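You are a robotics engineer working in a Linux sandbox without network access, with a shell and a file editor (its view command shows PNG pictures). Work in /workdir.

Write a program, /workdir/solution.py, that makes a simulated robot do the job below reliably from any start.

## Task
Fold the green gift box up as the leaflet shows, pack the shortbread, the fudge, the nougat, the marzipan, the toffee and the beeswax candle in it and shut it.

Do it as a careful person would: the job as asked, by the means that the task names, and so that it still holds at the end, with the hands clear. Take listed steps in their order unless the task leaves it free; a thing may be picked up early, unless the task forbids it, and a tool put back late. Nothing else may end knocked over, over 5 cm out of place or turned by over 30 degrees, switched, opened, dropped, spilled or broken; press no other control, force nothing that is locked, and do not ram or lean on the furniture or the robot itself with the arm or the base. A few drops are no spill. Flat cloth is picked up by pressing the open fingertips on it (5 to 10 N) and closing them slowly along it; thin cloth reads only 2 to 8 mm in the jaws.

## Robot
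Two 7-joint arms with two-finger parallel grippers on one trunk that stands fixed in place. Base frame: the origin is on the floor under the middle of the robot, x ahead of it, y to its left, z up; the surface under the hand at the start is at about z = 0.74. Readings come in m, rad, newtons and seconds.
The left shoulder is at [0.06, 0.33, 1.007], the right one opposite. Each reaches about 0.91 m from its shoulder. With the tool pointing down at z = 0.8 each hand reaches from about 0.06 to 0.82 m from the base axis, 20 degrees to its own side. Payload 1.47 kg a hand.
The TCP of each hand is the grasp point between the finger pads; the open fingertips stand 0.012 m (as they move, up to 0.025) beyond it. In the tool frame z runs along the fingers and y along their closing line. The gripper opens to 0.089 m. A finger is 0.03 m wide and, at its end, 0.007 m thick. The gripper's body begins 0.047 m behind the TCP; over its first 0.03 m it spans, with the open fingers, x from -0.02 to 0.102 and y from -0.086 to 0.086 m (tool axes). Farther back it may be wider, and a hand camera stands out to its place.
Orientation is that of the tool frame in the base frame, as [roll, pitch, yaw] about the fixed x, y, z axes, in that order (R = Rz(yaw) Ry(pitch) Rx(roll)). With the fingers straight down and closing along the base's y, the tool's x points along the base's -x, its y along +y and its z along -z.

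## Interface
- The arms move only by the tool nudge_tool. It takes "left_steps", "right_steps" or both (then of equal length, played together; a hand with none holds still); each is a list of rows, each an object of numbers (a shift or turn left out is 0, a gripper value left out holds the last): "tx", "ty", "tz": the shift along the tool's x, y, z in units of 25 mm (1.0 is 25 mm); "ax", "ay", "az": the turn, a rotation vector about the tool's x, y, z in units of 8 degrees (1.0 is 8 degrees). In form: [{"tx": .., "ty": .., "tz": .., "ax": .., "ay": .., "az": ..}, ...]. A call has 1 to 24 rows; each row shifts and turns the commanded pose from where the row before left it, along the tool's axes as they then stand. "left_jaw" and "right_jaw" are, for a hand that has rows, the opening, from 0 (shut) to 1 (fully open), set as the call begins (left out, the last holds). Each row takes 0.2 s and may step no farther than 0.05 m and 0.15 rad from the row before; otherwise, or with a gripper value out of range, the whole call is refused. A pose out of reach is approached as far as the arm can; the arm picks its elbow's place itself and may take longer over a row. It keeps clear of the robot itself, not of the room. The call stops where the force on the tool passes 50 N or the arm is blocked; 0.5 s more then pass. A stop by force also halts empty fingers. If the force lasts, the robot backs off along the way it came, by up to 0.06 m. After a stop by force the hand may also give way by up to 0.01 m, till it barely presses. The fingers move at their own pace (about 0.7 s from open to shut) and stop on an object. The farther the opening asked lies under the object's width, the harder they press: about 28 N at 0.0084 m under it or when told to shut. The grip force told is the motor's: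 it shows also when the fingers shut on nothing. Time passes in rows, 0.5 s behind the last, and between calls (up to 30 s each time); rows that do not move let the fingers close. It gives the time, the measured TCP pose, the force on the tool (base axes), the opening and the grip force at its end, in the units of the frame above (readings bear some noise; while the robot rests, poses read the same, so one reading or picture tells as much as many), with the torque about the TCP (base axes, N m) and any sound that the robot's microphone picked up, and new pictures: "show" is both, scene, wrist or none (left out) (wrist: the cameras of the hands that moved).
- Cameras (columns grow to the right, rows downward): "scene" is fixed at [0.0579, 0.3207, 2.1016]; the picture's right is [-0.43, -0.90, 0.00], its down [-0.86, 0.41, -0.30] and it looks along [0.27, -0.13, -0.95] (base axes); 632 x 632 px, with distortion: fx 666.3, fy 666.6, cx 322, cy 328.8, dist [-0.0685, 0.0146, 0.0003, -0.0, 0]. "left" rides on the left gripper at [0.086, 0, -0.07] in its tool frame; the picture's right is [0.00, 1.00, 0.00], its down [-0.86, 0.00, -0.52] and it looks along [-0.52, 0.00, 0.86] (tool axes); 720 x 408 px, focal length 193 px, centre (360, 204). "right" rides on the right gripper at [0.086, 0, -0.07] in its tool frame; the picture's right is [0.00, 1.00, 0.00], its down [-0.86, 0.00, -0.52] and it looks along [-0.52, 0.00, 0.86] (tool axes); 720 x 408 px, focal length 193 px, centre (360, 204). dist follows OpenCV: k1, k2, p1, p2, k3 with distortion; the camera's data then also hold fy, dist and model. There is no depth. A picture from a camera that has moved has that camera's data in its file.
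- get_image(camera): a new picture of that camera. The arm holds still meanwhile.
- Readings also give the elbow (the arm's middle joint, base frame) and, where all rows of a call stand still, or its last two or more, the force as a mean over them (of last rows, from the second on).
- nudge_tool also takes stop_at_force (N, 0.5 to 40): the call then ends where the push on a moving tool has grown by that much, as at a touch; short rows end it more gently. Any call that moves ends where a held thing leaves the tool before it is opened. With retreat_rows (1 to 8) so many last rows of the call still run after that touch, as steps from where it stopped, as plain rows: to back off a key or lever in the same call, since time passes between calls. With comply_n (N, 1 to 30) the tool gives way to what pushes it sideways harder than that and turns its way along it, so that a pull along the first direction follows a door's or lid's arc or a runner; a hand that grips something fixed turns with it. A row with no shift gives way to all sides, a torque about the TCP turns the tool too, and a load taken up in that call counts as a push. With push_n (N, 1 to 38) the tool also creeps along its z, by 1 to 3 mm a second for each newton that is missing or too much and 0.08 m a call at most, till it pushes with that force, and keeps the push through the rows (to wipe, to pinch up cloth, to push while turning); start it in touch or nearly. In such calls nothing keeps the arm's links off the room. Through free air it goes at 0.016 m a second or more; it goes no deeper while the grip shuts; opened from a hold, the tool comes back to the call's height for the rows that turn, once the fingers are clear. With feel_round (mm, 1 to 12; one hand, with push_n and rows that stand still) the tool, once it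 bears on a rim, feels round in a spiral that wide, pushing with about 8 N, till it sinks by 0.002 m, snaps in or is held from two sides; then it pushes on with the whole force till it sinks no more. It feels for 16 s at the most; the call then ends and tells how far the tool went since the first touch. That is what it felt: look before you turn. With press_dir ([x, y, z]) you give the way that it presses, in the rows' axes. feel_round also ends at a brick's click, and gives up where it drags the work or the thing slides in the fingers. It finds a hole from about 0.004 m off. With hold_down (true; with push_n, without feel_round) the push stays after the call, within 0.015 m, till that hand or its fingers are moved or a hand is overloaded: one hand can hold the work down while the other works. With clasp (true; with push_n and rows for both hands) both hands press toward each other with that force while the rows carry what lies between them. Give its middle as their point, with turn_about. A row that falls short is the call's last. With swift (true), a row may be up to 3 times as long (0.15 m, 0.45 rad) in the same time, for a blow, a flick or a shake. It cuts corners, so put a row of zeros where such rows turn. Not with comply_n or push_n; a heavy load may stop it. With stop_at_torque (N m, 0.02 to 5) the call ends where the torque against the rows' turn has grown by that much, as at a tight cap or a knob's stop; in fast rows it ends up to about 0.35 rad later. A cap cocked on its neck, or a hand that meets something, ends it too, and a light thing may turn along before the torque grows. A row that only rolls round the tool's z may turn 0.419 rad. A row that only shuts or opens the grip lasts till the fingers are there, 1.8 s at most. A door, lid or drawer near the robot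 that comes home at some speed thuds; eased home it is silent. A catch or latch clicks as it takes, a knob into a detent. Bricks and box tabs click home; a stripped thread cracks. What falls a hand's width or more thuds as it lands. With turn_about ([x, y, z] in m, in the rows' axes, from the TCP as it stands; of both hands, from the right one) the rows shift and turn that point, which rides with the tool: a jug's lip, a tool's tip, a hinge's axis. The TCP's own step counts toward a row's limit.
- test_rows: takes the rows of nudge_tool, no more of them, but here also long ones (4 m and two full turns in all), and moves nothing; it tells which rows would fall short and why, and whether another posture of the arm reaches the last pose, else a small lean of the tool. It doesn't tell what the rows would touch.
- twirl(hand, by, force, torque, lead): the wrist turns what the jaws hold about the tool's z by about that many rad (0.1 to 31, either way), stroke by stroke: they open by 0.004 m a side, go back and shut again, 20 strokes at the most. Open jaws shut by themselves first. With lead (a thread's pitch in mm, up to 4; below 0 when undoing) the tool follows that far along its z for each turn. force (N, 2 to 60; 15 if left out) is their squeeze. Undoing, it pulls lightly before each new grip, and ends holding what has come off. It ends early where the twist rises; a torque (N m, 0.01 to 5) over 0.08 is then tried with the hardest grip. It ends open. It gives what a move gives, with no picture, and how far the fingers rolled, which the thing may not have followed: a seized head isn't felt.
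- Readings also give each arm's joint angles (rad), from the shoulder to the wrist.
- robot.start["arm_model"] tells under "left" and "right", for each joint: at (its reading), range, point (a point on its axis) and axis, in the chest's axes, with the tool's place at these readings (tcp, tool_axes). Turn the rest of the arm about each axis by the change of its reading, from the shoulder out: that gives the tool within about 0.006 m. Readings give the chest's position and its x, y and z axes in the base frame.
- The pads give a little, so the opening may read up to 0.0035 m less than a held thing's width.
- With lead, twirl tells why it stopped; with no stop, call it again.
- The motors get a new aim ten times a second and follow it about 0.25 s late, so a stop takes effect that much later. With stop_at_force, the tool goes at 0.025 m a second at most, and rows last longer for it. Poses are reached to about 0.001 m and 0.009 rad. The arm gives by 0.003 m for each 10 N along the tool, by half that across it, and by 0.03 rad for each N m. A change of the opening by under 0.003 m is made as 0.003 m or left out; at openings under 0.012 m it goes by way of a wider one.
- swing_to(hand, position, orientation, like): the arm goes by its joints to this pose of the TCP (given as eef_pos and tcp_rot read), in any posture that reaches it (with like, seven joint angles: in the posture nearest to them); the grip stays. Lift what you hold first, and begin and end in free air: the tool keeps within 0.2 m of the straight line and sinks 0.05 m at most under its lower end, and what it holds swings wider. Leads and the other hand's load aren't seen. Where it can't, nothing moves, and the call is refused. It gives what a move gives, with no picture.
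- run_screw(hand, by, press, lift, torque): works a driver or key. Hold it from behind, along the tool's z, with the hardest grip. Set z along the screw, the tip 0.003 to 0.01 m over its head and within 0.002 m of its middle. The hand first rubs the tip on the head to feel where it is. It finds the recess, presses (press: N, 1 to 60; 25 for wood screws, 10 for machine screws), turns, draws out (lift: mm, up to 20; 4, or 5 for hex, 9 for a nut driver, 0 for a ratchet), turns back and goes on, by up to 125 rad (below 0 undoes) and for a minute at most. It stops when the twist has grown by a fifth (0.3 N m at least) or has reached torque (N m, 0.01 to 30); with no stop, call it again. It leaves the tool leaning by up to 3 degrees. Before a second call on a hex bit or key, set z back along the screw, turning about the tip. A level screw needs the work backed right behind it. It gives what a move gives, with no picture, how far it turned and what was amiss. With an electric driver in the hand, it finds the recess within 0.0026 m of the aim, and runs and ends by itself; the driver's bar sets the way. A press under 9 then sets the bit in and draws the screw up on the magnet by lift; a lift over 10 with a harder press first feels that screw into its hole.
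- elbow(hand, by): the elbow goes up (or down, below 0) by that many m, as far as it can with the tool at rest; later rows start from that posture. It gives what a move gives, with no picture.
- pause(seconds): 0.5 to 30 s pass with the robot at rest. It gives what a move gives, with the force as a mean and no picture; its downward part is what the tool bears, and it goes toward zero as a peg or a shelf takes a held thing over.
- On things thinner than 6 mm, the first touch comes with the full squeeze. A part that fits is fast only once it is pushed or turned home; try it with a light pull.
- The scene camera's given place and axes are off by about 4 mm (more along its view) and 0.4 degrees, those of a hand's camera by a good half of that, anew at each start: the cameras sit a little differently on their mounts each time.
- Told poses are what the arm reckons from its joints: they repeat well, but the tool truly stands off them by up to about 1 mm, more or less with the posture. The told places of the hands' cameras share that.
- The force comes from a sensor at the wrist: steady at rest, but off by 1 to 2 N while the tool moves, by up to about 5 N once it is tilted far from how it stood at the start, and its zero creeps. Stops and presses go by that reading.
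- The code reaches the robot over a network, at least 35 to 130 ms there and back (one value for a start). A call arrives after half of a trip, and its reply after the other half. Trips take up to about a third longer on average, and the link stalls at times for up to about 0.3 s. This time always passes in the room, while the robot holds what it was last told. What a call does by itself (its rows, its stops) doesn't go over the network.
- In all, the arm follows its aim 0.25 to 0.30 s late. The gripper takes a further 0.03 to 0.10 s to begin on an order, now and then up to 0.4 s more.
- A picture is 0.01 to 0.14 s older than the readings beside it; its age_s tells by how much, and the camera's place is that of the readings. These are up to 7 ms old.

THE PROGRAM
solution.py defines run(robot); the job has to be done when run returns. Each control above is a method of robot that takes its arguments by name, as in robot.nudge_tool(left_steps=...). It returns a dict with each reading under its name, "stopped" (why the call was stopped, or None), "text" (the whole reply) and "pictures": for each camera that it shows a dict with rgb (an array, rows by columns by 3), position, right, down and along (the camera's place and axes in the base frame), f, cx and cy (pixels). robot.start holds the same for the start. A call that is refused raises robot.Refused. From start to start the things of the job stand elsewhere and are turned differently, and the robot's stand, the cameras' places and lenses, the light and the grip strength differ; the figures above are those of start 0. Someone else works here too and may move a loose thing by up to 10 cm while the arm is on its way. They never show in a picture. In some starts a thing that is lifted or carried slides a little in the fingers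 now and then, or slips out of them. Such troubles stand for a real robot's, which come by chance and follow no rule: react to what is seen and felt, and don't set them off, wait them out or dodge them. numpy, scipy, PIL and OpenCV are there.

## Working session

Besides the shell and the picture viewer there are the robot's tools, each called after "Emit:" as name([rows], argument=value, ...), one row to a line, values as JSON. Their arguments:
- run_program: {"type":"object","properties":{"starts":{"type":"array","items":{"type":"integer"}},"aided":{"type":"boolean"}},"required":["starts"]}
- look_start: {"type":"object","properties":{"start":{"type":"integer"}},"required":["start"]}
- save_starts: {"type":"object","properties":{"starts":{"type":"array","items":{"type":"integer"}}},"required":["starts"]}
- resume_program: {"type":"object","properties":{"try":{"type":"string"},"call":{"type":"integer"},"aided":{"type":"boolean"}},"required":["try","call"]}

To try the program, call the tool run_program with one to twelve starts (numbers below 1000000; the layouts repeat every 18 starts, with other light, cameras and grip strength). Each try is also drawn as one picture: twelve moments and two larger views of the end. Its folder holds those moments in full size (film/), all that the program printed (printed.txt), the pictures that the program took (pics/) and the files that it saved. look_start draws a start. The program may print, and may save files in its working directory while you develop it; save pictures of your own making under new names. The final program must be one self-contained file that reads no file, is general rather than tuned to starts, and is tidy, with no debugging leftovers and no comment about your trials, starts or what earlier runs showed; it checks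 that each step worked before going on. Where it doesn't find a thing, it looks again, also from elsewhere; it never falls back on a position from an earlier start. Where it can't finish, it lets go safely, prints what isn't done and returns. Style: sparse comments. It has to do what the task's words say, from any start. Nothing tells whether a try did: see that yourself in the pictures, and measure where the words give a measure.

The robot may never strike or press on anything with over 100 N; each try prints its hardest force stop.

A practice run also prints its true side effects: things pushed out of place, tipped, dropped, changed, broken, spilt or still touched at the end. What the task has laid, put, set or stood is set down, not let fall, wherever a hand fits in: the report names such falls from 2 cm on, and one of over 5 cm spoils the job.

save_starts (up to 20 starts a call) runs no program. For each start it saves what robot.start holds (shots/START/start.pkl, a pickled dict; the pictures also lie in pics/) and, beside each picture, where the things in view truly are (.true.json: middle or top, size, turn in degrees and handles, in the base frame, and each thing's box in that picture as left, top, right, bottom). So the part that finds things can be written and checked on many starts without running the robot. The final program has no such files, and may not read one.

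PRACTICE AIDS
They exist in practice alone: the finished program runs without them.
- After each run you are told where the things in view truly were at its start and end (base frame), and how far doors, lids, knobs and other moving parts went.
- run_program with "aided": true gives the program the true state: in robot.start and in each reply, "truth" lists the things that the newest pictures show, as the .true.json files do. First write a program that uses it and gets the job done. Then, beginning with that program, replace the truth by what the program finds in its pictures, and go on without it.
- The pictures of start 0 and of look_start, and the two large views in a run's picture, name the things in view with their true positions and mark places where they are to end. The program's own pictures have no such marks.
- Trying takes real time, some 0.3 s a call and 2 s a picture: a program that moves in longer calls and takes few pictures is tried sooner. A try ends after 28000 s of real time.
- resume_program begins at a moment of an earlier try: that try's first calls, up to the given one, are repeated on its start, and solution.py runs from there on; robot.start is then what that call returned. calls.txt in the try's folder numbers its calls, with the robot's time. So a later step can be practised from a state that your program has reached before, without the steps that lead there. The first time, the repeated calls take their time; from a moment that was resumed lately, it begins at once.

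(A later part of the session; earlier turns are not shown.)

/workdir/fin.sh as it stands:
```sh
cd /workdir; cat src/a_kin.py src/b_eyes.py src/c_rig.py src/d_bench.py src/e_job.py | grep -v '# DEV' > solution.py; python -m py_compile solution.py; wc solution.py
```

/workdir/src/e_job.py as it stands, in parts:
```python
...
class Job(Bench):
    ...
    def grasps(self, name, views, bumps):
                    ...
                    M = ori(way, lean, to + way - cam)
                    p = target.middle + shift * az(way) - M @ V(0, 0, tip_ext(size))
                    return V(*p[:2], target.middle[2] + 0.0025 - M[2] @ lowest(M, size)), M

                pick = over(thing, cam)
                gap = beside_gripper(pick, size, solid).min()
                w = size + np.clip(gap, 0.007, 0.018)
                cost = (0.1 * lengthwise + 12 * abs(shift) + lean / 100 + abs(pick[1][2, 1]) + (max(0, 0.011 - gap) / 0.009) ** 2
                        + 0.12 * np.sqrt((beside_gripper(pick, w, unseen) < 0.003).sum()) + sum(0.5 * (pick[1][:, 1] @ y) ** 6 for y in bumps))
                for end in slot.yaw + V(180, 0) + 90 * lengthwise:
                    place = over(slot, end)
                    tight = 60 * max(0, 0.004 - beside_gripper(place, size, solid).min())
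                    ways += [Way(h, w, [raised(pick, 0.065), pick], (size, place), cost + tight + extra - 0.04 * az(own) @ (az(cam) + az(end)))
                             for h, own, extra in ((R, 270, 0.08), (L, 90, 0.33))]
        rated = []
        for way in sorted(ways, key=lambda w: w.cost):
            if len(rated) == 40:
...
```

```bash
cd /workdir; cat src/c_rig.py
```

```text
class Failed(Exception):
    """The job cannot be finished."""


class Stopped(Failed):
    """A step was broken off and may be tried again."""


def lowest(M, w=0):
    """The fingertip corner (tool frame) that lies lowest with the tool turned by M."""
    return V(-0.015 * np.clip(M[2, 0] * 20, -1, 1), -(w / 2 + 0.007) * np.clip(M[2, 1] * 20, -1, 1), tip_ext(w))


def raised(pose, dz):
    return pose[0] + dz * UP, pose[1]


def landing(pose):
    """The end of a way down, in ever shorter steps."""
    return [raised(pose, dz) for dz in (0.016, 0.005, 0)]


def beside_gripper(pose, w, P):
    """How far points lie outside the gripper and its camera."""
    q = (P - pose[0]) @ pose[1]
    behind = tip_ext(w) - q[:, 2]
    thick = np.interp(behind, (0.03, 0.045, 0.075, 0.1), (0.015, 0.02, 0.02, 0.036))
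    wide = w / 2 + np.interp(behind, (0, 0.03, 0.045, 0.07), (0.007, 0.01, 0.021, 0.055 - 0.13 * w))
    camera = np.linalg.norm(q - (0.09, 0, -0.072), axis=1) - 0.023
    return np.minimum(camera, np.max([np.abs(q[:, 0]) - thick, np.abs(q[:, 1]) - wide, -behind], 0))


class Hands:
    """Moves both arms through poses (position, rotation matrix) and finds free ways for them."""

    def __init__(self, robot):
        self.robot, self.last, self.rise = robot, robot.start, {L: 0, R: 0}
        self.arm = {h: Arm(robot.start, h) for h in (L, R)}
        self.cmd = {h: self.pose(h) for h in (L, R)}
        self.jaw = {h: self.width(h) for h in (L, R)}
        self.zero = {h: np.zeros(6) for h in (L, R)}
        self.fence = self.slopes = self.obstacles = self.yielding = self.carrying = None

    def pose(self, h):
        return self.last[h + '_eef_pos'] + self.rise[h] * UP, Rot.from_euler('xyz', self.last[h + '_tcp_rot']).as_matrix()

    def joints(self, h):
        return np.array(self.last[h + '_joint angles'])

    def width(self, h):
        return self.last[h + '_gripper_width']

    def wrench(self, h):
        return np.r_[self.last[h + '_ft_force'], self.last[h + '_torque']] - self.zero[h]

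    def tare(self, h):
        self.zero[h] = self.zero[h] + self.wrench(h)

    def call(self, control, **args):
        self.last = getattr(self.robot, control)(**args)
        trace(self, control, args)  # DEV
        return self.last

    def wait(self, seconds):
        self.call('pause', seconds=seconds)

    def sync(self, h):
        """Work the commanded pose out from the measured one and the load."""
        p, M = self.pose(h)
        w = self.wrench(h)
        d, r = self.arm[h].give(self.joints(h), w[:3], w[3:])
        self.cmd[h] = p - d, rotvec(-r) @ M

    def loaded(self, h, pose, force, point):
        """The command that holds the tool at pose while force acts on that point of it."""
        q = self.arm[h].ik(pose, self.joints(h))
        d, r = self.arm[h].give(self.joints(h) if q is None else q, force, np.cross(pose[1] @ point, force))
        return pose[0] - d, rotvec(-r) @ pose[1]

    def move(self, paths, step=0.04, jaw=None, jolts=1, **mode):
        """Lead the hands through lists of poses. Tells whether a touch that was felt for, or a lost load, ended the move."""
        seq, jaw = {h: [self.cmd[h]] for h in paths}, jaw or {}
        for i in range(max(map(len, paths.values()))):
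            legs = {h: (seq[h][-1], P[min(i, len(P) - 1)]) for h, P in paths.items()}
            turns = {h: logrot(a[1].T @ b[1]) for h, (a, b) in legs.items()}
            n = int(np.ceil(max(max(np.linalg.norm(b[0] - a[0]) / step, np.linalg.norm(turns[h]) / 0.148, 1e-3)
                                for h, (a, b) in legs.items()) - 1e-6))
            for h, (a, b) in legs.items():
                seq[h] += [(a[0] + (b[0] - a[0]) * k / n, a[1] @ rotvec(turns[h] * k / n)) for k in range(1, n + 1)]
        for h, S in seq.items():
            Q, state, total = self.follow(h, S, self.joints(h))[0], self.state(), len(S) - 1
            if Q and self.gap(h, Q, jaw.get(h, self.jaw[h]), state) < min(0, self.gap(h, Q[:1], self.jaw[h], state) - 0.002):
                raise Stopped('the arms would meet')
        for first in range(0, total, 24):
            end, args = min(total, first + 24), dict(mode)
            for h, S in seq.items():
                rows = [np.r_[a[1].T @ (b[0] - a[0]) / 0.025, logrot(a[1].T @ b[1]) / D(8)]
                        for a, b in zip(S[first:end], S[first + 1:end + 1])]
                args[h + '_steps'] = [dict(zip(('tx', 'ty', 'tz', 'ax', 'ay', 'az'), map(float, r))) for r in rows]
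                if h in jaw:
                    self.jaw[h] = jaw[h]
                    args[h + '_jaw'] = float(np.clip(jaw[h] / WMAX, 0, 1))
                self.cmd[h] = S[end]
            stopped, meant = self.call('nudge_tool', **args)['stopped'], dict(self.cmd)
            stopped = stopped or 'out of reach' * ('out of reach' in self.last['text'])
            for h in (L, R):
                if stopped or ('push_n' in mode and h in seq):
                    self.sync(h)
            # Card that lay between the fingers counts as a held thing, and a jolt may trip the hand that holds the box down.
            jolted = jolts > 0 and any(f'{OTHER[h]} hand): the force on the tool passed' in stopped for h in seq)
            if jolted or ('left the tool' in stopped and not self.carrying):
                here = np.argmin([sum(np.linalg.norm(S[k][0] - self.cmd[h][0]) for h, S in seq.items()) for k in range(first, end)])
                for h in meant.keys() - seq.keys():
                    self.move({h: [meant[h]]}, 0.005, jolts=0)
                return self.move({h: S[first + here + 1:] for h, S in seq.items()}, min(1.1 * step, 0.049), jaw, jolts - jolted, **mode)
            if 'left the tool' in stopped or (stopped and 'stop_at_force' in mode):
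                return True
            if stopped:
                raise Stopped(stopped)
        return False

    def grip(self, h, w):
        self.move({h: [self.cmd[h]] * 3}, jaw={h: w})

    def shifted(self, h, d):
        return self.cmd[h][0] + d, self.cmd[h][1]

    def swing(self, h, pose):
        try:
            self.call('swing_to', hand=h, position=(pose[0] - self.rise[h] * UP).tolist(), like=self.arm[h].solve(pose).tolist(),
                      orientation=Rot.from_matrix(pose[1]).as_euler('xyz').tolist())
        except self.robot.Refused:
            return False
        self.cmd[h] = self.pose(h) if self.last['stopped'] else pose
        return not self.last['stopped']

    def straighten(self, h):
        """Bring an elbow that has drifted back up, if there is room for that."""
        q, goal, w = self.joints(h), self.arm[h].solve(self.cmd[h]), self.jaw[h]
        if not -0.3 < q[2] < 1 and goal is not None and self.arm[h].slack(goal) > 0.1:
            Q = np.linspace(q, goal, 9)
            body = self.body(h, Q, w)
            if self.room(body, fingers=True) > 1 and self.gap(h, Q, w, self.state()) > 0.02 and body[1][:, 2].min() > TABLE + 0.07:
                note('straighten', h, q.round(2))  # DEV
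                self.swing(h, self.cmd[h])

    def state(self):
        return {h: (self.joints(h), self.cmd[h], self.jaw[h]) for h in (L, R)}

    def follow(self, h, poses, q):
        """The joint angles along a list of poses, and how safely the arm gets through them (1: well)."""
        arm, Q = self.arm[h], []
        for pose in poses:
            q = arm.ik(pose, q)
            if q is None:
                return None, -9
            Q.append(q)
        return Q, min(min(arm.slack(q) / 0.12, (abs(q[5]) - 0.05) / 0.2, (arm.cramp(pose, q) - 0.004) / 0.02) for pose, q in zip(poses, Q))

    def body(self, h, Q, w):
        return tuple(np.concatenate(x) for x in zip(*(self.arm[h].capsules(q, w) for q in Q)))

    def gap(self, h, Q, w, state):
        q, _, wide = state[OTHER[h]]
        return segment_gaps(self.body(h, Q, w), self.body(OTHER[h], [q], wide)).min()

    def room(self, body, fingers=False, folding=False):
        """How clear (1: well) an arm stays of the leaning stands behind the fence, and of the work that it isn't folding."""
        P, r = np.vstack([body[0], body[1], (body[0] + body[1]) / 2]), np.tile(body[2], 3)
        high, slope = P[:, 2] - TABLE, np.interp(P[:, 1] - r, self.fence[:, 1], self.slopes)
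        before = (self.back(P[:, 1]) + slope * np.minimum(high, STAND) - P[:, 0]) / np.hypot(1, slope)
        before = np.where(high > STAND, np.hypot(np.maximum(before, 0), high - STAND), before)
        low = ((body[2] > 0.02) | fingers) & (np.minimum(body[0], body[1])[:, 2] - body[2] < self.obstacles[0][:, 2].max() + 0.03)
        work = (segment_gaps([x[low] for x in body], self.obstacles) + folding * self.yielding).min(initial=1)
        return min((before - r).min() + 0.002, work) / 0.008

    def back(self, y):
        return np.interp(y, self.fence[:, 1], self.fence[:, 0])

    def glance(self, h, poses, w, **how):
        """A quick rating of some poses by themselves, and the room that the arm takes up in them."""
        q = self.arm[h].solve(poses[0], self.joints(h))
        Q, score = (None, -9) if q is None else self.follow(h, poses, q)
        if score <= 0:
            return score, None
        body = self.body(h, Q, w)
        return min(score, self.room(body, **how), 1), body

    def rate(self, h, poses, w, state, beat=0, **how):
        """How safe a path is (1: well clear of everything), and the state after it."""
        Q, score = self.follow(h, poses, state[h][0])
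        if score <= beat:
            return score, None
        score = min(score, 1, self.gap(h, Q, w, state) / 0.022, self.room(self.body(h, Q, w), **how))
        return score, {**state, h: (Q[-1], poses[-1], w)}

    def legs(self, start, goal, floor):
        """The straight ways between two poses, turning either way round, with the fingertips above floor and a load level."""
        (la, ca), (lb, cb) = split(start[1]), split(goal[1])
        a, b = (np.maximum(p + M @ TIP, V(-9, -9, TABLE + floor)) for p, M in (start, goal))
        short = (cb - ca + 180) % 360 - 180
        for turn in (short, short - np.copysign(360, short)):
            n = int(np.ceil(max(np.linalg.norm(b - a) / 0.04, np.hypot(D(turn), np.linalg.norm(lb - la)) / 0.142, 1)))
            spin, poses = turn if self.carrying else 0, []
            for t in np.linspace(0, 1, n + 1):
                M = rotvec(rot(UP, t * spin) @ ((1 - t) * la + t * rot(UP, -spin) @ lb)) @ ori(ca + t * turn)
                poses.append((a + t * (b - a) - M @ TIP, M))
            yield poses

    def park(self, h):
        return V(0.36, 0.53 if h == L else -0.25, 0.95), ori(70 if h == L else -40)

    def route(self, h, goal, w, state):
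        """The best free way to a pose: its score, its poses and the state after it."""
        start = state[h][1]
        mid = (start[0] + goal[0]) / 2
        away = V(-0.04, 0.08 if h == L else -0.08, 0.03)
        vias = [(mid + d, M) for d in (away, 2 * away, V(0.06, away[1], 0.06)) for M in (goal[1], start[1])]
        best, clear = (0, None, None), max(0.085, self.obstacles[0][:, 2].max() - TABLE + 0.025)
        for via, floor in product([None] + vias + [self.park(h)], (0.072, clear) if self.carrying else (clear, 0.075)):
            if via is None:
                ways = self.legs(start, goal, floor)
            else:
                ways = (a + b for a in self.legs(start, via, floor) for b in self.legs(via, goal, floor))
            for way in ways:
                ahead = way if way[0][0][2] > start[0][2] + 0.035 else way[1:]
                score, after = self.rate(h, ahead + [goal], w, state, best[0], fingers=floor < clear)
                if score > best[0] + 0.05:
                    best = score, way + [goal], after
                if best[0] >= 0.7:
                    return best
        return best

    def plan(self, goals, lifting=None, stay=None):
        """Free ways for a list of (hand, pose, jaw), in either order. Unless it is to stay, a hand may first make way."""
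        other = OTHER[goals[0][0]]
        orders = [goals, goals[::-1]][:len(goals)] + [[(other, self.park(other), self.jaw[other])] + goals] * (other != stay)
        best, now = (0, None, None), self.state()
        if lifting:
            pose = raised(self.pose(lifting), 0.06)
            now[lifting] = self.arm[lifting].ik(pose, now[lifting][0]), pose, 0
        for order in orders:
            state, total, moves = now, 1, []
            for h, goal, w in order:
                score, way, state = self.route(h, goal, w, state)
                total = min(total, score)
                moves.append((h, way, w))
                if total <= best[0]:
                    break
            if total > best[0] + 0.05:
                best = total, moves, state
            if best[0] >= 0.7:
                break
        return best

    def travel(self, moves):
        """Go along planned ways. Returns False if a carried thing was lost."""
        for h, way, w in moves:
            if self.move({h: way + way[-1:]}, step=0.045, jaw={h: w}):
                return False
            (p, M), goal = self.pose(h), way[-1]
            if np.linalg.norm(p - goal[0]) > 0.002 or np.linalg.norm(logrot(M @ goal[1].T)) > 0.015:
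                note('resync', np.round((p - goal[0]) * 1000, 1), np.round(logrot(M @ goal[1].T), 3))  # DEV
                self.cmd[h] = p, M
                self.move({h: [goal] * 2})
            self.tare(h)
        return True
```

```bash
cd /workdir; cp -r src /tmp/src_058; sed -i 's/sum(0.5 \* (pick\[1\]\[:, 1\] @ y) \*\* 6 for y in bumps)/sum(0.8 * (pick[1][:, 1] @ y) ** 6 for y in bumps)/' src/e_job.py; diff /tmp/src_058/e_job.py src/e_job.py; sh fin.sh; python /tmp/unused.py; grep -n "DEV\|note(\|self.rep\|open(" solution.py; sed -n 1,175p solution.py
```

```text
339c339
<                         + 0.12 * np.sqrt((beside_gripper(pick, w, unseen) < 0.003).sum()) + sum(0.5 * (pick[1][:, 1] @ y) ** 6 for y in bumps))
---
>                         + 0.12 * np.sqrt((beside_gripper(pick, w, unseen) < 0.003).sum()) + sum(0.8 * (pick[1][:, 1] @ y) ** 6 for y in bumps))
 1620 11447 85744 solution.py
unused def run
[(219, 142), (506, 144), (925, 149), (1041, 148), (1057, 144), (1087, 141), (1163, 144), (1248, 144), (1417, 143), (1421, 143), (1427, 148), (1502, 148), (1547, 145), (1548, 146), (1558, 143)]
['            times = sum(old.hand == way.hand and np.trace(old.keys[0][1].T @ way.keys[0][1]) > 2.98 for old in self.spoilt)']
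from collections import namedtuple
from contextlib import suppress
from itertools import product

import cv2
import numpy as np
from scipy.spatial.transform import Rotation as Rot

L, R = 'left', 'right'
OTHER = {L: R, R: L}
D = np.radians
WMAX = 0.0888
GIVE = np.array([0.62, 0.84, 1.3, 1.25, 1.5, 2.3, 0.8]) * 1e-3


def V(*a):
    return np.array(a, float)


def unit(v):
    return v / np.linalg.norm(v)


def rotvec(v):
    return cv2.Rodrigues(np.asarray(v, float))[0]


def logrot(M):
    return Rot.from_matrix(M).as_rotvec()


def rot(axis, deg):
    return rotvec(unit(np.asarray(axis, float)) * D(deg))


def az(deg):
    return V(np.cos(D(deg)), np.sin(D(deg)), 0)


UP = V(0, 0, 1)


def ori(cam, lean=0, to=0):
    """Fingers down, the camera towards azimuth cam, the wrist leaning towards azimuth to."""
    return rot(az(to + 90), lean) @ rot(UP, cam - 180) @ np.diag([-1., 1, -1])


def split(M):
    """An orientation as the lean's rotation vector and the camera's azimuth."""
    axis = np.cross(UP, -M[:, 2])
    lean = axis / (np.linalg.norm(axis) + 1e-12) * np.arccos(np.clip(-M[2, 2], -1, 1))
    x = rotvec(-lean) @ M[:, 0]
    return lean, np.degrees(np.arctan2(x[1], x[0]))


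def tip_ext(w):
    return 0.055 * np.cos(np.arcsin((w / 2 - 0.009) / 0.055)) - 0.0299


TIP = V(0, 0, tip_ext(0))


def segment_gaps(a, b):
    """Gaps between two sets of capsules (start, end, radius)."""
    p, d1, q, d2 = a[0][:, None], (a[1] - a[0])[:, None], b[0][None], (b[1] - b[0])[None]
    r = p - q
    A, E, B = (d1 * d1).sum(-1) + 1e-12, (d2 * d2).sum(-1) + 1e-12, (d1 * d2).sum(-1)
    C, F = (d1 * r).sum(-1), (d2 * r).sum(-1)
    s = np.clip((B * F - C * E) / (A * E - B * B + 1e-15), 0, 1)
    t = np.clip((B * s + F) / E, 0, 1)
    s = np.clip((B * t - C) / A, 0, 1)
    return np.linalg.norm(r + s[..., None] * d1 - t[..., None] * d2, axis=-1) - a[2][:, None] - b[2][None]


class Arm:
    def __init__(self, start, hand):
        m = start['arm_model'][hand]
        C, o = np.array(start['chest axes']).T, np.array(start['chest position'])
        self.side = 1 if hand == R else -1
        self.q0, self.lim = np.array(m['at']), np.array(m['range'])
        self.pt = np.array(m['point']) @ C.T + o
        self.ax = np.array([unit(C @ a) for a in m['axis']])
        self.K = np.array([np.cross(np.eye(3), a) for a in self.ax])
        self.KK = self.K @ self.K
        self.p0 = C @ np.array(m['tcp']) + o
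        self.R0 = Rot.from_matrix(C @ np.array(m['tool_axes']).T).as_matrix()

    def fk(self, q):
        d = (q - self.q0)[:, None, None]
        turn = np.eye(3) + np.sin(d) * self.K + (1 - np.cos(d)) * self.KK
        M, t, P, A = np.eye(3), np.zeros(3), np.empty((7, 3)), np.empty((7, 3))
        for i in range(7):
            P[i], A[i] = M @ self.pt[i] + t, M @ self.ax[i]
            M = M @ turn[i]
            t = P[i] - M @ self.pt[i]
        return M @ self.p0 + t, M @ self.R0, P, A

    def ik(self, pose, q, swivel=None, rounds=30):
        q = np.array(q, float)
        for _ in range(rounds):
            p, M, P, A = self.fk(q)
            e = np.concatenate([pose[0] - p, 0.3 * cv2.Rodrigues(pose[1] @ M.T)[0][:, 0]])
            J = np.vstack([np.cross(A, p - P).T, 0.3 * A.T])
            if swivel is not None:
                J, e = np.vstack([J, 0.3 * np.eye(7)[2]]), np.append(e, 0.3 * (swivel - q[2]))
            if e @ e < 1e-8:
                return q
            d = J.T @ np.linalg.solve(J @ J.T + 1e-4 * np.eye(len(e)), e)
            q += d * min(1, 0.4 / np.abs(d).max())
        return None

    def slack(self, q):
        """Least angle left to a joint limit or to the stretched elbow."""
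        return min((q - self.lim[:, 0]).min(), (self.lim[:, 1] - q).min(), q[3] - 0.62)

    def solve(self, pose, q=None):
        """Joint angles for a pose: with the elbow up, or else as reached from q."""
        d = pose[0] - 0.2 * pose[1][:, 2] - self.pt[1]
        if q is None:
            bearing = np.arctan2(d[1], d[0])
            q = self.ik(pose, [self.side * bearing, 0.3, 0, 1.8, 0, 1.0, self.side * (bearing - D(split(pose[1])[1]))], 0)
        else:
            q = self.ik(pose, q + self.side * np.eye(7)[6] * D(split(self.fk(q)[1])[1] - split(pose[1])[1]))
        if q is not None:
            q[6] = (q[6] + np.pi) % (2 * np.pi) - np.pi
        return q

    def give(self, q, force, torque):
        p, M, P, A = self.fk(q)
        J, z = np.vstack([np.cross(A, p - P).T, A.T]), M[:, 2]
        d = J @ (GIVE * (J.T @ np.r_[force, torque]))
        return d[:3] + 0.00017 * force + 0.00011 * z * (z @ force), d[3:] + 0.029 * torque

    def capsules(self, q, w):
        p, M, P, A = self.fk(q)
        sh, el, wr, fl, z = P[1], P[3], P[5], P[6], M[:, 2]
        up, fore, s2, s4, s6 = (self.side * A[i] for i in (2, 4, 1, 3, 5))
        C = [(sh - 0.25 * UP, sh, 0.06), (sh, sh + 0.075 * s2, 0.057),
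             (sh + 0.07 * s2, sh + 0.07 * s2 + 0.13 * up, 0.055), (sh + 0.14 * up, el, 0.06),
             (el - 0.07 * s4, el + 0.01 * s4, 0.055), (el - 0.07 * s4, wr - 0.24 * fore - 0.05 * s4, 0.052),
             (wr - 0.3 * fore, wr - 0.15 * fore, 0.048), (wr - 0.15 * fore, wr - 0.08 * fore - 0.05 * s6, 0.04),
             (wr - 0.08 * fore - 0.05 * s6, wr - 0.055 * s6, 0.037), (wr - 0.055 * s6, wr + 0.005 * s6, 0.045),
             (wr, fl - 0.097 * z, 0.046), (fl - 0.105 * z, fl - 0.01 * z, 0.043)]
        e = tip_ext(w)
        T = [((0.035, 0, -0.125), (0.09, 0, -0.075), 0.011), ((0.09, 0, -0.072), (0.09, 0, -0.072), 0.021),
             ((-0.033, 0, -0.115), (-0.033, 0, -0.09), 0.024)]
        for s in (-1, 1):
            knuckle = (0, s * (0.042 + 0.37 * w), -0.047 - 0.1 * w)
            T += [((0, s * 0.018, -0.125), (0, s * 0.028, -0.077), 0.034), ((0, s * 0.035, -0.075), knuckle, 0.013),
                  (knuckle, (0, s * (w / 2 + 0.008), e - 0.045), 0.013)]
            T += [((x, s * (w / 2 + 0.005), e - 0.045), (x, s * (w / 2 + 0.003), e - 0.006), 0.006) for x in (-0.009, 0.009)]
        a, b, r = (np.array(x) for x in zip(*C))
        ta, tb, tr = (np.array(x) for x in zip(*T))
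        return np.vstack([a, p + ta @ M.T]), np.vstack([b, p + tb @ M.T]), np.r_[r, tr]

    def cramp(self, pose, q):
        """The gap between the hand and the arm's own shoulder."""
        if np.linalg.norm((pose[0] - self.pt[1])[:2]) > 0.3:
            return 1
        body = self.capsules(q, WMAX)
        return segment_gaps([x[:2] for x in body], [x[11:] for x in body]).min()


TABLE = 0.74
STAND = 0.27
CARD = 0.003
HALF_U, HALF_V = 0.0965, 0.0768
LOCKED = {'front wall': 89.5, 'wall top': 88, 'inner wall': 91.5, 'front ear': 89.5, 'side': 89.5}
THINGS = {'shortbread': (0.058, 0.036, 0.02), 'fudge': (0.056, 0.03, 0.02), 'nougat': (0.058, 0.026, 0.02),
          'marzipan': (0.052, 0.028, 0.019), 'toffee': (0.043, 0.043, 0.019), 'beeswax candle': (0.038, 0.038, 0.021)}
# The least brightness, then rows of saturation, lowest hue and highest hue.
COLOURS = {'shortbread': (0.3, (0, -90, 270), (0.07, -90, 270), (0.12, 25, 90), (0.4, 36, 52)),
           'fudge': (0.15, (0.15, 5, 24), (1, 0, 9)),
           'nougat': (0.15, (0.15, 175, 230), (0.9, 175, 230)),
           'marzipan': (0.15, (0.12, -35, 18), (0.3, -28, 11), (0.45, -22, 3), (0.7, -12, 2)),
```

```bash
cd /workdir; cat src/b_eyes.py
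```

```text
TABLE = 0.74
STAND = 0.27
CARD = 0.003
HALF_U, HALF_V = 0.0965, 0.0768
LOCKED = {'front wall': 89.5, 'wall top': 88, 'inner wall': 91.5, 'front ear': 89.5, 'side': 89.5}
THINGS = {'shortbread': (0.058, 0.036, 0.02), 'fudge': (0.056, 0.03, 0.02), 'nougat': (0.058, 0.026, 0.02),
          'marzipan': (0.052, 0.028, 0.019), 'toffee': (0.043, 0.043, 0.019), 'beeswax candle': (0.038, 0.038, 0.021)}
# The least brightness, then rows of saturation, lowest hue and highest hue.
COLOURS = {'shortbread': (0.3, (0, -90, 270), (0.07, -90, 270), (0.12, 25, 90), (0.4, 36, 52)),
           'fudge': (0.15, (0.15, 5, 24), (1, 0, 9)),
           'nougat': (0.15, (0.15, 175, 230), (0.9, 175, 230)),
           'marzipan': (0.15, (0.12, -35, 18), (0.3, -28, 11), (0.45, -22, 3), (0.7, -12, 2)),
           'toffee': (0.05, (0.25, 18, 27.5), (0.7, 15, 26), (1, 8, 25)),
           'beeswax candle': (0.15, (0.4, 42, 70), (0.75, 35, 60), (1, 26, 52))}


def radial(out, deg):
    return az(out) * np.cos(D(deg)) + UP * np.sin(D(deg))


class Thing(namedtuple('Thing', 'score middle yaw size')):
    """A sighting: how sure it is (up to 1), the middle of the foot, the yaw, and the size as the thing lies."""

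    @property
    def round(self):
        return self.size[0] == self.size[1]

    def beside(self, P):
        """How far points lie outside the footprint."""
        q = np.abs((P - self.middle) @ rot(UP, self.yaw))[..., :2]
        return np.linalg.norm(q, axis=-1) - self.size[0] / 2 if self.round else (q - V(*self.size[:2]) / 2).max(-1)

    def outline(self):
        half = V(*self.size) / 2
        ring = np.clip([az(a) * (half[0] if self.round else 0.04) for a in range(0, 360, 10)], -half, half)
        return self.middle + ring @ rot(UP, self.yaw).T + self.size[2] * UP

    def near(self, other, gap):
        turn = 0 if self.round else (self.yaw - other.yaw + 90) % 180 - 90
        return self.size == other.size and np.linalg.norm(self.middle - other.middle) < gap and abs(turn) < 12


def blank():
    """The flat blank's panels in the box's frame: name -> (parent, outline); the first edge is the crease."""
    band = lambda u, v0, v1, u1=None: [(-u, v0), (u, v0), (u1 or u, v1), (-(u1 or u), v1)]
    panels = {'base': (None, band(HALF_U, HALF_V, -HALF_V)),
              'front wall': ('base', band(HALF_U, -HALF_V, -0.1247)),
              'wall top': ('front wall', band(0.0935, -0.1247, -0.1316)),
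              'inner wall': ('wall top', band(0.0935, -0.1316, -0.1785, 0.092)),
              'back wall': (None, band(HALF_U, HALF_V, 0.125)),
              'lid': ('back wall', band(0.0925, 0.125, 0.269)),
              'tuck': ('lid', band(0.088, 0.269, 0.31, 0.076))}
    for s, end in ((-1, 'near'), (1, 'far')):
        for name, parent, outline in (
                ('side', 'base', [(HALF_U, -0.0733), (HALF_U, 0.0733), (0.1455, 0.0733), (0.1455, -0.0733)]),
                ('front ear', end + ' side', [(0.0985, -0.0733), (0.1435, -0.0733), (0.1435, -0.1135), (0.1335, -0.1335), (0.0985, -0.1335)]),
                ('back ear', end + ' side', [(0.0985, 0.0733), (0.1435, 0.0733), (0.1435, 0.11), (0.1335, 0.13), (0.0985, 0.13)]),
                ('wing', 'lid', [(0.0925, 0.131), (0.0925, 0.262), (0.1325, 0.248), (0.1325, 0.176), (0.1205, 0.156), (0.1055, 0.139)])):
            panels[f'{end} {name}'] = parent, [(s * u, v) for u, v in outline]
    return panels


class Box:
    """The box as hinged panels. Its state is x, y, yaw and the angle of each crease (degrees)."""

    def __init__(self):
        panels = blank()
        self.names = list(panels)
        self.parent = [self.names.index(p) if p else -1 for p, _ in panels.values()]
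        self.faces = np.tile(V([0, 0, 1, -CARD], [0, 0, -1, 0]), (len(panels), 4, 1))
        self.crease, rim = [], []
        for k, (_, outline) in enumerate(panels.values()):
            C = np.c_[outline, np.full(len(outline), CARD / 2)]
            for e, (a, b) in enumerate(zip(C, np.roll(C, -1, 0))):
                out = unit(np.cross(b - a, UP))
                out *= np.sign(out @ (a - C.mean(0)))
                self.faces[k, e] = *out, -out @ a
                if e == 0:
                    self.crease.append((a, np.cross(UP, out)))
                n = round(np.linalg.norm(b - a) / 0.007)
                rim += [(k, e, a + (b - a) * (i + 0.5) / n + z * UP, out) for i in range(n) for z in (-CARD / 2, CARD / 2)]
        self.panel, side, self.rim, self.out = (np.array(x) for x in zip(*rim))
        joined = (self.faces @ np.c_[self.rim + 0.001 * self.out, np.ones(len(side))].T < 1e-9).all(1).any(0)
        votes = np.zeros(self.faces.shape[:2])
        np.add.at(votes, (self.panel, side), joined - 0.5)
        self.green = votes >= 0
        self.state, self.locked = np.zeros(3 + len(panels)), False

    def slot(self, name):
        return 3 + self.names.index(name)

    def __getitem__(self, name):
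        return self.state[self.slot(name)]

    def __setitem__(self, name, angle):
        self.state[self.slot(name)] = angle

    def hangs_on(self, name):
        """For each point of the outline, whether it moves with that crease."""
        moves = []
        for own, parent in zip(self.names, self.parent):
            moves.append(own == name or (parent >= 0 and moves[parent]))
        return np.array(moves)[self.panel[1::2]]

    def spread(self, state, angle):
        """How far a state may be off: by angle for the creases that have been folded and that the lock does not hold."""
        held = tuple(LOCKED) if self.locked and state[self.slot('front wall')] > 80 else ()
        return np.r_[0.02, 0.02, 5, [angle * (self[name] != 0 and not name.endswith(held)) for name in self.names]]

    def frames(self, state):
        F = {-1: (rot(UP, state[2]), V(state[0], state[1], TABLE))}
        for k, (point, axis) in enumerate(self.crease):
            (M, t), turn = F[self.parent[k]], rotvec(axis * D(state[3 + k]))
            F[k] = M @ turn, t + M @ (point - turn @ point)
        return tuple(np.array(x)[1:] for x in zip(*F.values()))

    def place(self, frames, panel, P):
        return np.einsum('nij,nj->ni', frames[0][panel], P) + frames[1][panel]

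    def outline(self):
        return self.place(self.frames(self.state), self.panel[1::2], self.rim[1::2])

    def cast(self, frames, view, pixel):
        """Whether these pixels show green card, and the depth at which they meet the box."""
        M, t = frames
        normals = self.faces[..., :3] @ M.transpose(0, 2, 1)
        above = np.einsum('kej,kj->ke', normals, view.position - t) + self.faces[..., 3]
        slope = np.float32(normals) @ np.float32(view.rays(pixel).T) + 1e-12
        far = np.float32(-above[..., None]) / slope
        entry = np.where(slope < 0, far, 0)
        depth = entry.max(1)
        depth[(depth <= 0) | (depth > np.where(slope > 0, far, 9).min(1))] = 9
        k, i = depth.argmin(0), np.arange(len(pixel))
        return self.green[k, entry[k, :, i].argmax(1)] & (depth[k, i] < 9), depth[k, i]

    def edges(self, state, view):
        """The rim points that should show as an edge from green to brown: panel, place, pixel, normal, depth."""
        frames = self.frames(state)
        pixel, depth = view.project(self.place(frames, self.panel, self.rim))
        along = view.project(self.place(frames, self.panel, self.rim + 0.001 * np.cross(self.out, UP)))[0] - pixel
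        normal = along[:, ::-1] * (1, -1) / (np.linalg.norm(along, axis=1)[:, None] + 1e-9)
        i = np.flatnonzero(view.sees(pixel, depth))
        (a, near), (b, far) = (self.cast(frames, view, pixel[i] + s * normal[i]) for s in (-0.1, 0.1))
        normal[i[b]] *= -1
        i = i[(a != b) & (np.abs(np.minimum(near, far) - depth[i]) < 0.003)]
        i = i[self.cast(frames, view, pixel[i] - 2.2 * normal[i])[0] & ~self.cast(frames, view, pixel[i] + 2 * normal[i])[0]]
        return self.panel[i], self.rim[i], pixel[i], normal[i], depth[i]


class View:
    """A hand camera's picture. Its tint is above 0 on green card and below 0 on wood and cut edges."""

    def __init__(self, hand, picture, mount, gain):
        self.hand, self.picture, self.f = hand, picture, picture['f']
        self.middle = V(picture['cx'], picture['cy']) - 0.5
        self.rgb = cv2.GaussianBlur(np.float32(picture['rgb'] * gain), (0, 0), 0.6)
        red, green = self.rgb[..., 0], self.rgb[..., 1]
        self.tint = (green - red) / (green + red + 20)
        hue, self.saturation, self.value = cv2.split(cv2.cvtColor(self.rgb / 255, cv2.COLOR_RGB2HSV))
        self.hue = (hue + 90) % 360 - 90
        brown = (np.abs(hue - 30) < 12) & (np.abs(self.saturation - 0.54) < 0.2) & (self.value > 0.15)
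        self.cast = np.median(np.append(hue[brown & (self.value > 0.35)], 30)) - 30
        self.wood = brown & (np.abs(hue - self.cast - 32.5) < 6)
        self.ground = self.wood | ((np.abs(hue - self.cast - 125) < 40) & (self.tint > 0.06))
        self.set_mount(mount)

    def likeness(self, name):
        """1 where a thing's colour shows, -1 on the table and the card, about 0 on all else."""
        dark, (s, low, high) = COLOURS[name][0], np.array(COLOURS[name][1:]).T
        hue = self.hue - self.cast * (self.hue > 15)
        own = (hue > np.interp(self.saturation, s, low, 360, 360)) & (hue < np.interp(self.saturation, s, high)) & (self.value > dark)
        glare = (self.value > 0.45) * np.minimum(0.6, 3 * cv2.blur(np.float32(own), (31, 31)))
        return np.float32(np.select([own, self.ground, self.saturation * self.value > 0.2], [1, -1, -0.6], glare))

    def clear(self, P):
        """Whether the table or the card shows through these points."""
        return self.at(cv2.erode(np.float32(self.ground), np.ones((3, 3))), P) > 0.5

    def set_mount(self, mount):
        axes = Rot.from_matrix(np.array([self.picture[k] for k in ('right', 'down', 'along')]).T).as_matrix()
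        self.position, self.axes = self.picture['position'] + axes @ mount[:3], axes @ rotvec(mount[3:])

    def project(self, P):
        d = (P - self.position) @ self.axes
        return self.middle + self.f * d[..., :2] / np.maximum(d[..., 2:], 0.005), d[..., 2]

    def rays(self, pixel):
        return np.c_[(pixel - self.middle) / self.f, np.ones(len(pixel))] @ self.axes.T

    def sees(self, pixel, depth):
        return (depth > 0.02) & (pixel > 3).all(-1) & (pixel < np.array(self.tint.shape[::-1]) - 4).all(-1)

    def sample(self, image, pixel):
        pixel = np.float32(np.clip(pixel, -9, 9999))
        return cv2.remap(image, pixel[..., 0], pixel[..., 1], cv2.INTER_LINEAR)

    def at(self, image, P):
        pixel, depth = self.project(P)
        return self.sample(image, np.where(depth[..., None] > 0.02, pixel, -9))

    def find_edges(self, pixel, normal, reach):
        """How far along each normal the nearest edge from green to brown lies, and whether the place is in plain view."""
        if not len(pixel):
            return np.zeros(0), np.zeros(0, bool)
        s = np.arange(-reach - 3, reach + 4)
        T = self.sample(self.tint, pixel[:, None] + s[:, None] * normal[:, None])
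        a, b = T[:, 2:-3] - 0.04, T[:, 3:-2] - 0.04
        edge = (a > 0) & (b <= 0) & (T[:, :-5] > 0.11) & (np.minimum(np.minimum(T[:, 3:-2], T[:, 4:-1]), T[:, 5:]) < -0.045)
        where = np.where(edge, s[2:-3] + a / np.maximum(a - b, 1e-6), 99)
        plain = T[:, [reach, reach + 6]]
        return where[np.arange(len(T)), np.abs(where).argmin(1)], ((plain > 0.1) | (plain < -0.06)).all(1)


class Eyes:
    def __init__(self, start):
        self.box, self.mount, self.gain = Box(), {}, {}
        for h in (L, R):
            # The gripper's white housing fills the bottom middle of its camera's picture.
            rgb = start['pictures'][h]['rgb']
            rows, columns = rgb.shape[:2]
            white = np.median(rgb[-rows // 11:, columns // 3:-columns // 3], (0, 1)) + 1
            self.mount[h], self.gain[h] = np.zeros(6), np.clip(white[1] / white * (1.01, 1, 0.98), 0.88, 1.12)

    def views(self, reply):
        return [View(h, p, self.mount[h], self.gain[h]) for h, p in reply['pictures'].items() if h in self.mount]

    def agreement(self, state, views):
        """For each panel, how many edge points are seen where the state has them, and how many are missed."""
        count = np.zeros((2, len(self.box.names)))
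        for view in views:
            panel, _, pixel, normal, depth = self.box.edges(state, view)
            off, plain = view.find_edges(pixel, normal, 8)
            near = np.exp(-(off / (1.3 + 0.0012 * view.f / depth)) ** 4)
            count += [np.bincount(panel, w, count.shape[1]) for w in (near, plain * (1 - near))]
        return count

    def score(self, state, views):
        return self.agreement(state, views).sum(1) @ (1, -1)

    def fits(self, state, views, odds=2):
        seen, missed = self.agreement(state, views).sum(1)
        return seen > odds * max(20, missed)

    def track(self, state, views, folded):
        """Fit a state to the views; the folded creases may stand at any angle that card can rest at."""
        state = self.fit(state, views, 4)
        for name in folded:
            trials = np.tile(state, (52, 1))
            trials[1:, self.box.slot(name)] = np.linspace(-45 if 'ear' in name else 0.1, 107, 51)
            best = max(trials, key=lambda s: self.score(s, views) - min(0.4 * np.abs(s - state).sum(), 8))
            if (best != state).any():
                state = self.fit(best, views, 3)
        return state

    def fit(self, start, views, play=0, calibrate=False):
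        """The state near start that best fits the edges seen; with calibrate, the camera mounts are fitted too."""
        box, n = self.box, len(start)
        x = np.r_[start, self.mount[L], self.mount[R]]
        prior = np.r_[start, np.zeros(12)]
        sigma = np.r_[box.spread(start, play), np.tile([0.002] * 3 + [0.004] * 3, 2) * calibrate]
        free = np.flatnonzero(sigma)

        def mounted(x):
            for view in views * calibrate:
                view.set_mount(x[n:n + 6] if view.hand == L else x[n + 6:])
            return box.frames(x)

        def across(x):
            frames = mounted(x)
            return np.concatenate([(v.project(box.place(frames, e[0], e[1]))[0] * e[3]).sum(1) for v, e in zip(views, edges)])

        for reach in (0.012, 0.009, 0.006, 0.004, 0.003, 0.002, 0.002):
            edges = [box.edges(x, view) for view in views]
            off = np.concatenate([v.find_edges(e[2], e[3], 20)[0] for v, e in zip(views, edges)])
            zoom = np.concatenate([v.f / e[4] for v, e in zip(views, edges)])
            weight = np.maximum(0, 1 - (off / (1.5 + reach * zoom)) ** 2) / (0.8 + 0.001 * zoom)
            now = across(x)
            J = np.array([across(x + 0.01 * sigma[i] * np.eye(len(x))[i]) - now for i in free]).T * 100 * weight[:, None]
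            pull = (prior - x)[free] / sigma[free]
            x[free] += sigma[free] * np.linalg.solve(J.T @ J + np.eye(len(free)), J.T @ (weight * off) + pull)
            mounted(x)
        self.mount = {L: x[n:n + 6], R: x[n + 6:]}
        return x[:n]

    def search(self, views, span, turn):
        """The place, within span and turn of the present one, where the box covers the most green and the least wood."""
        box, proofs = self.box, []
        for view in views:
            tint = view.tint[::15, ::15].T
            proof = np.float32(tint > 0.1) - (tint < -0.05)
            proofs.append((view, 15 * np.argwhere(proof), proof[proof != 0]))

        def cover(state):
            frames = box.frames(state)
            return sum(proof @ box.cast(frames, view, pixel)[0] for view, pixel, proof in proofs)

        state, step = box.state, V(0.035, 0.035, 11)
        ticks = [range(-n, n + 1) for n in np.int32(np.round((span, span, turn) / step))]
        for _ in range(8):
            state = max((np.r_[state[:3] + step * k, state[3:]] for k in product(*ticks)), key=cover)
            step, ticks = 0.65 * step, [(0, -1, 1)] * 3
        return state

    def back_line(self, views, things):
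        """Points on the line where the free table ends behind the box."""
        x0, y0 = self.box.state[:2]
        xs, ys = x0 + np.arange(0, 0.4, 0.004), y0 + np.arange(-0.56, 0.26, 0.004)
        P = np.stack(np.meshgrid(xs, ys, TABLE), -1)[:, :, 0]
        free = np.uint8(np.any([v.at(np.float32(v.wood), P) > 0.5 for v in views], 0))
        corners = np.int32((self.box.outline()[:, :2] - (xs[0], ys[0])) / 0.004)
        cv2.fillConvexPoly(free, cv2.convexHull(corners), 1)
        for thing in things.values():
            free[np.linalg.norm(P - thing.middle, axis=-1) < 0.042] = 1
        free[:, :10] = 1
        free = cv2.morphologyEx(cv2.morphologyEx(free, cv2.MORPH_CLOSE, np.ones((7, 3))), cv2.MORPH_OPEN, np.ones((17, 1)))
        labels = cv2.connectedComponents(free, connectivity=4)[1]
        ends = np.where(labels == labels[0, 0], xs, 0).max(1)
        return np.c_[ends, ys][::3]

    def find(self, name, views, near, span):
        """The best sighting of a thing within span of a place; it may lie flat or on its side."""
        (length, width, height), found = THINGS[name], []
        proofs = [(view, view.likeness(name)) for view in views]
        for size in ((length, width, height), (length, height, width)):
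            thing = self.match(size, proofs, near, span, 0.001 if span < 0.06 else 0.003)
            found.append(thing if span < 0.06 else self.match(size, proofs, thing.middle, 0.008, 0.001))
        return found[1] if found[1].score > max(0.7, found[0].score + 0.04) else found[0]

    def match(self, size, proofs, near, span, cell):
        """What has a thing's colour both at its foot and at its top is its footprint."""
        n, m = round(0.042 / cell), round((span + 0.042) / cell)
        ticks = np.arange(-m, m + 1) * cell
        P = near + np.stack(np.meshgrid(ticks, ticks, 0), -1)[:, :, 0]
        top = P + size[2] * UP
        proof = sum(np.minimum(view.at(image, P), view.at(image, top)) for view, image in proofs)
        seen = sum(view.sees(*view.project(top)) for view, _ in proofs)
        lettering = cv2.getStructuringElement(cv2.MORPH_ELLIPSE, (round(0.009 / cell),) * 2)
        proof, found = cv2.morphologyEx(np.float32(proof / np.maximum(seen, 1)), cv2.MORPH_CLOSE, lettering), []
        for yaw in np.arange(0, 180, 2000 * cell) if size[0] > size[1] else [0]:
            out = Thing(0, P[n, n], yaw, size).beside(P[:2 * n + 1, :2 * n + 1])
            inner = np.clip(0.5 - out / cell, 0, 1)
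            ring = np.clip(0.5 - (out - 0.006) / cell, 0, 1) - inner
            _, score, _, (j, i) = cv2.minMaxLoc(cv2.matchTemplate(proof, np.float32(inner / inner.sum() - ring / ring.sum()) / 2, cv2.TM_CCORR))
            found.append(Thing(score, P[i + n, j + n], yaw, size))
        return max(found, key=lambda thing: thing.score)
```

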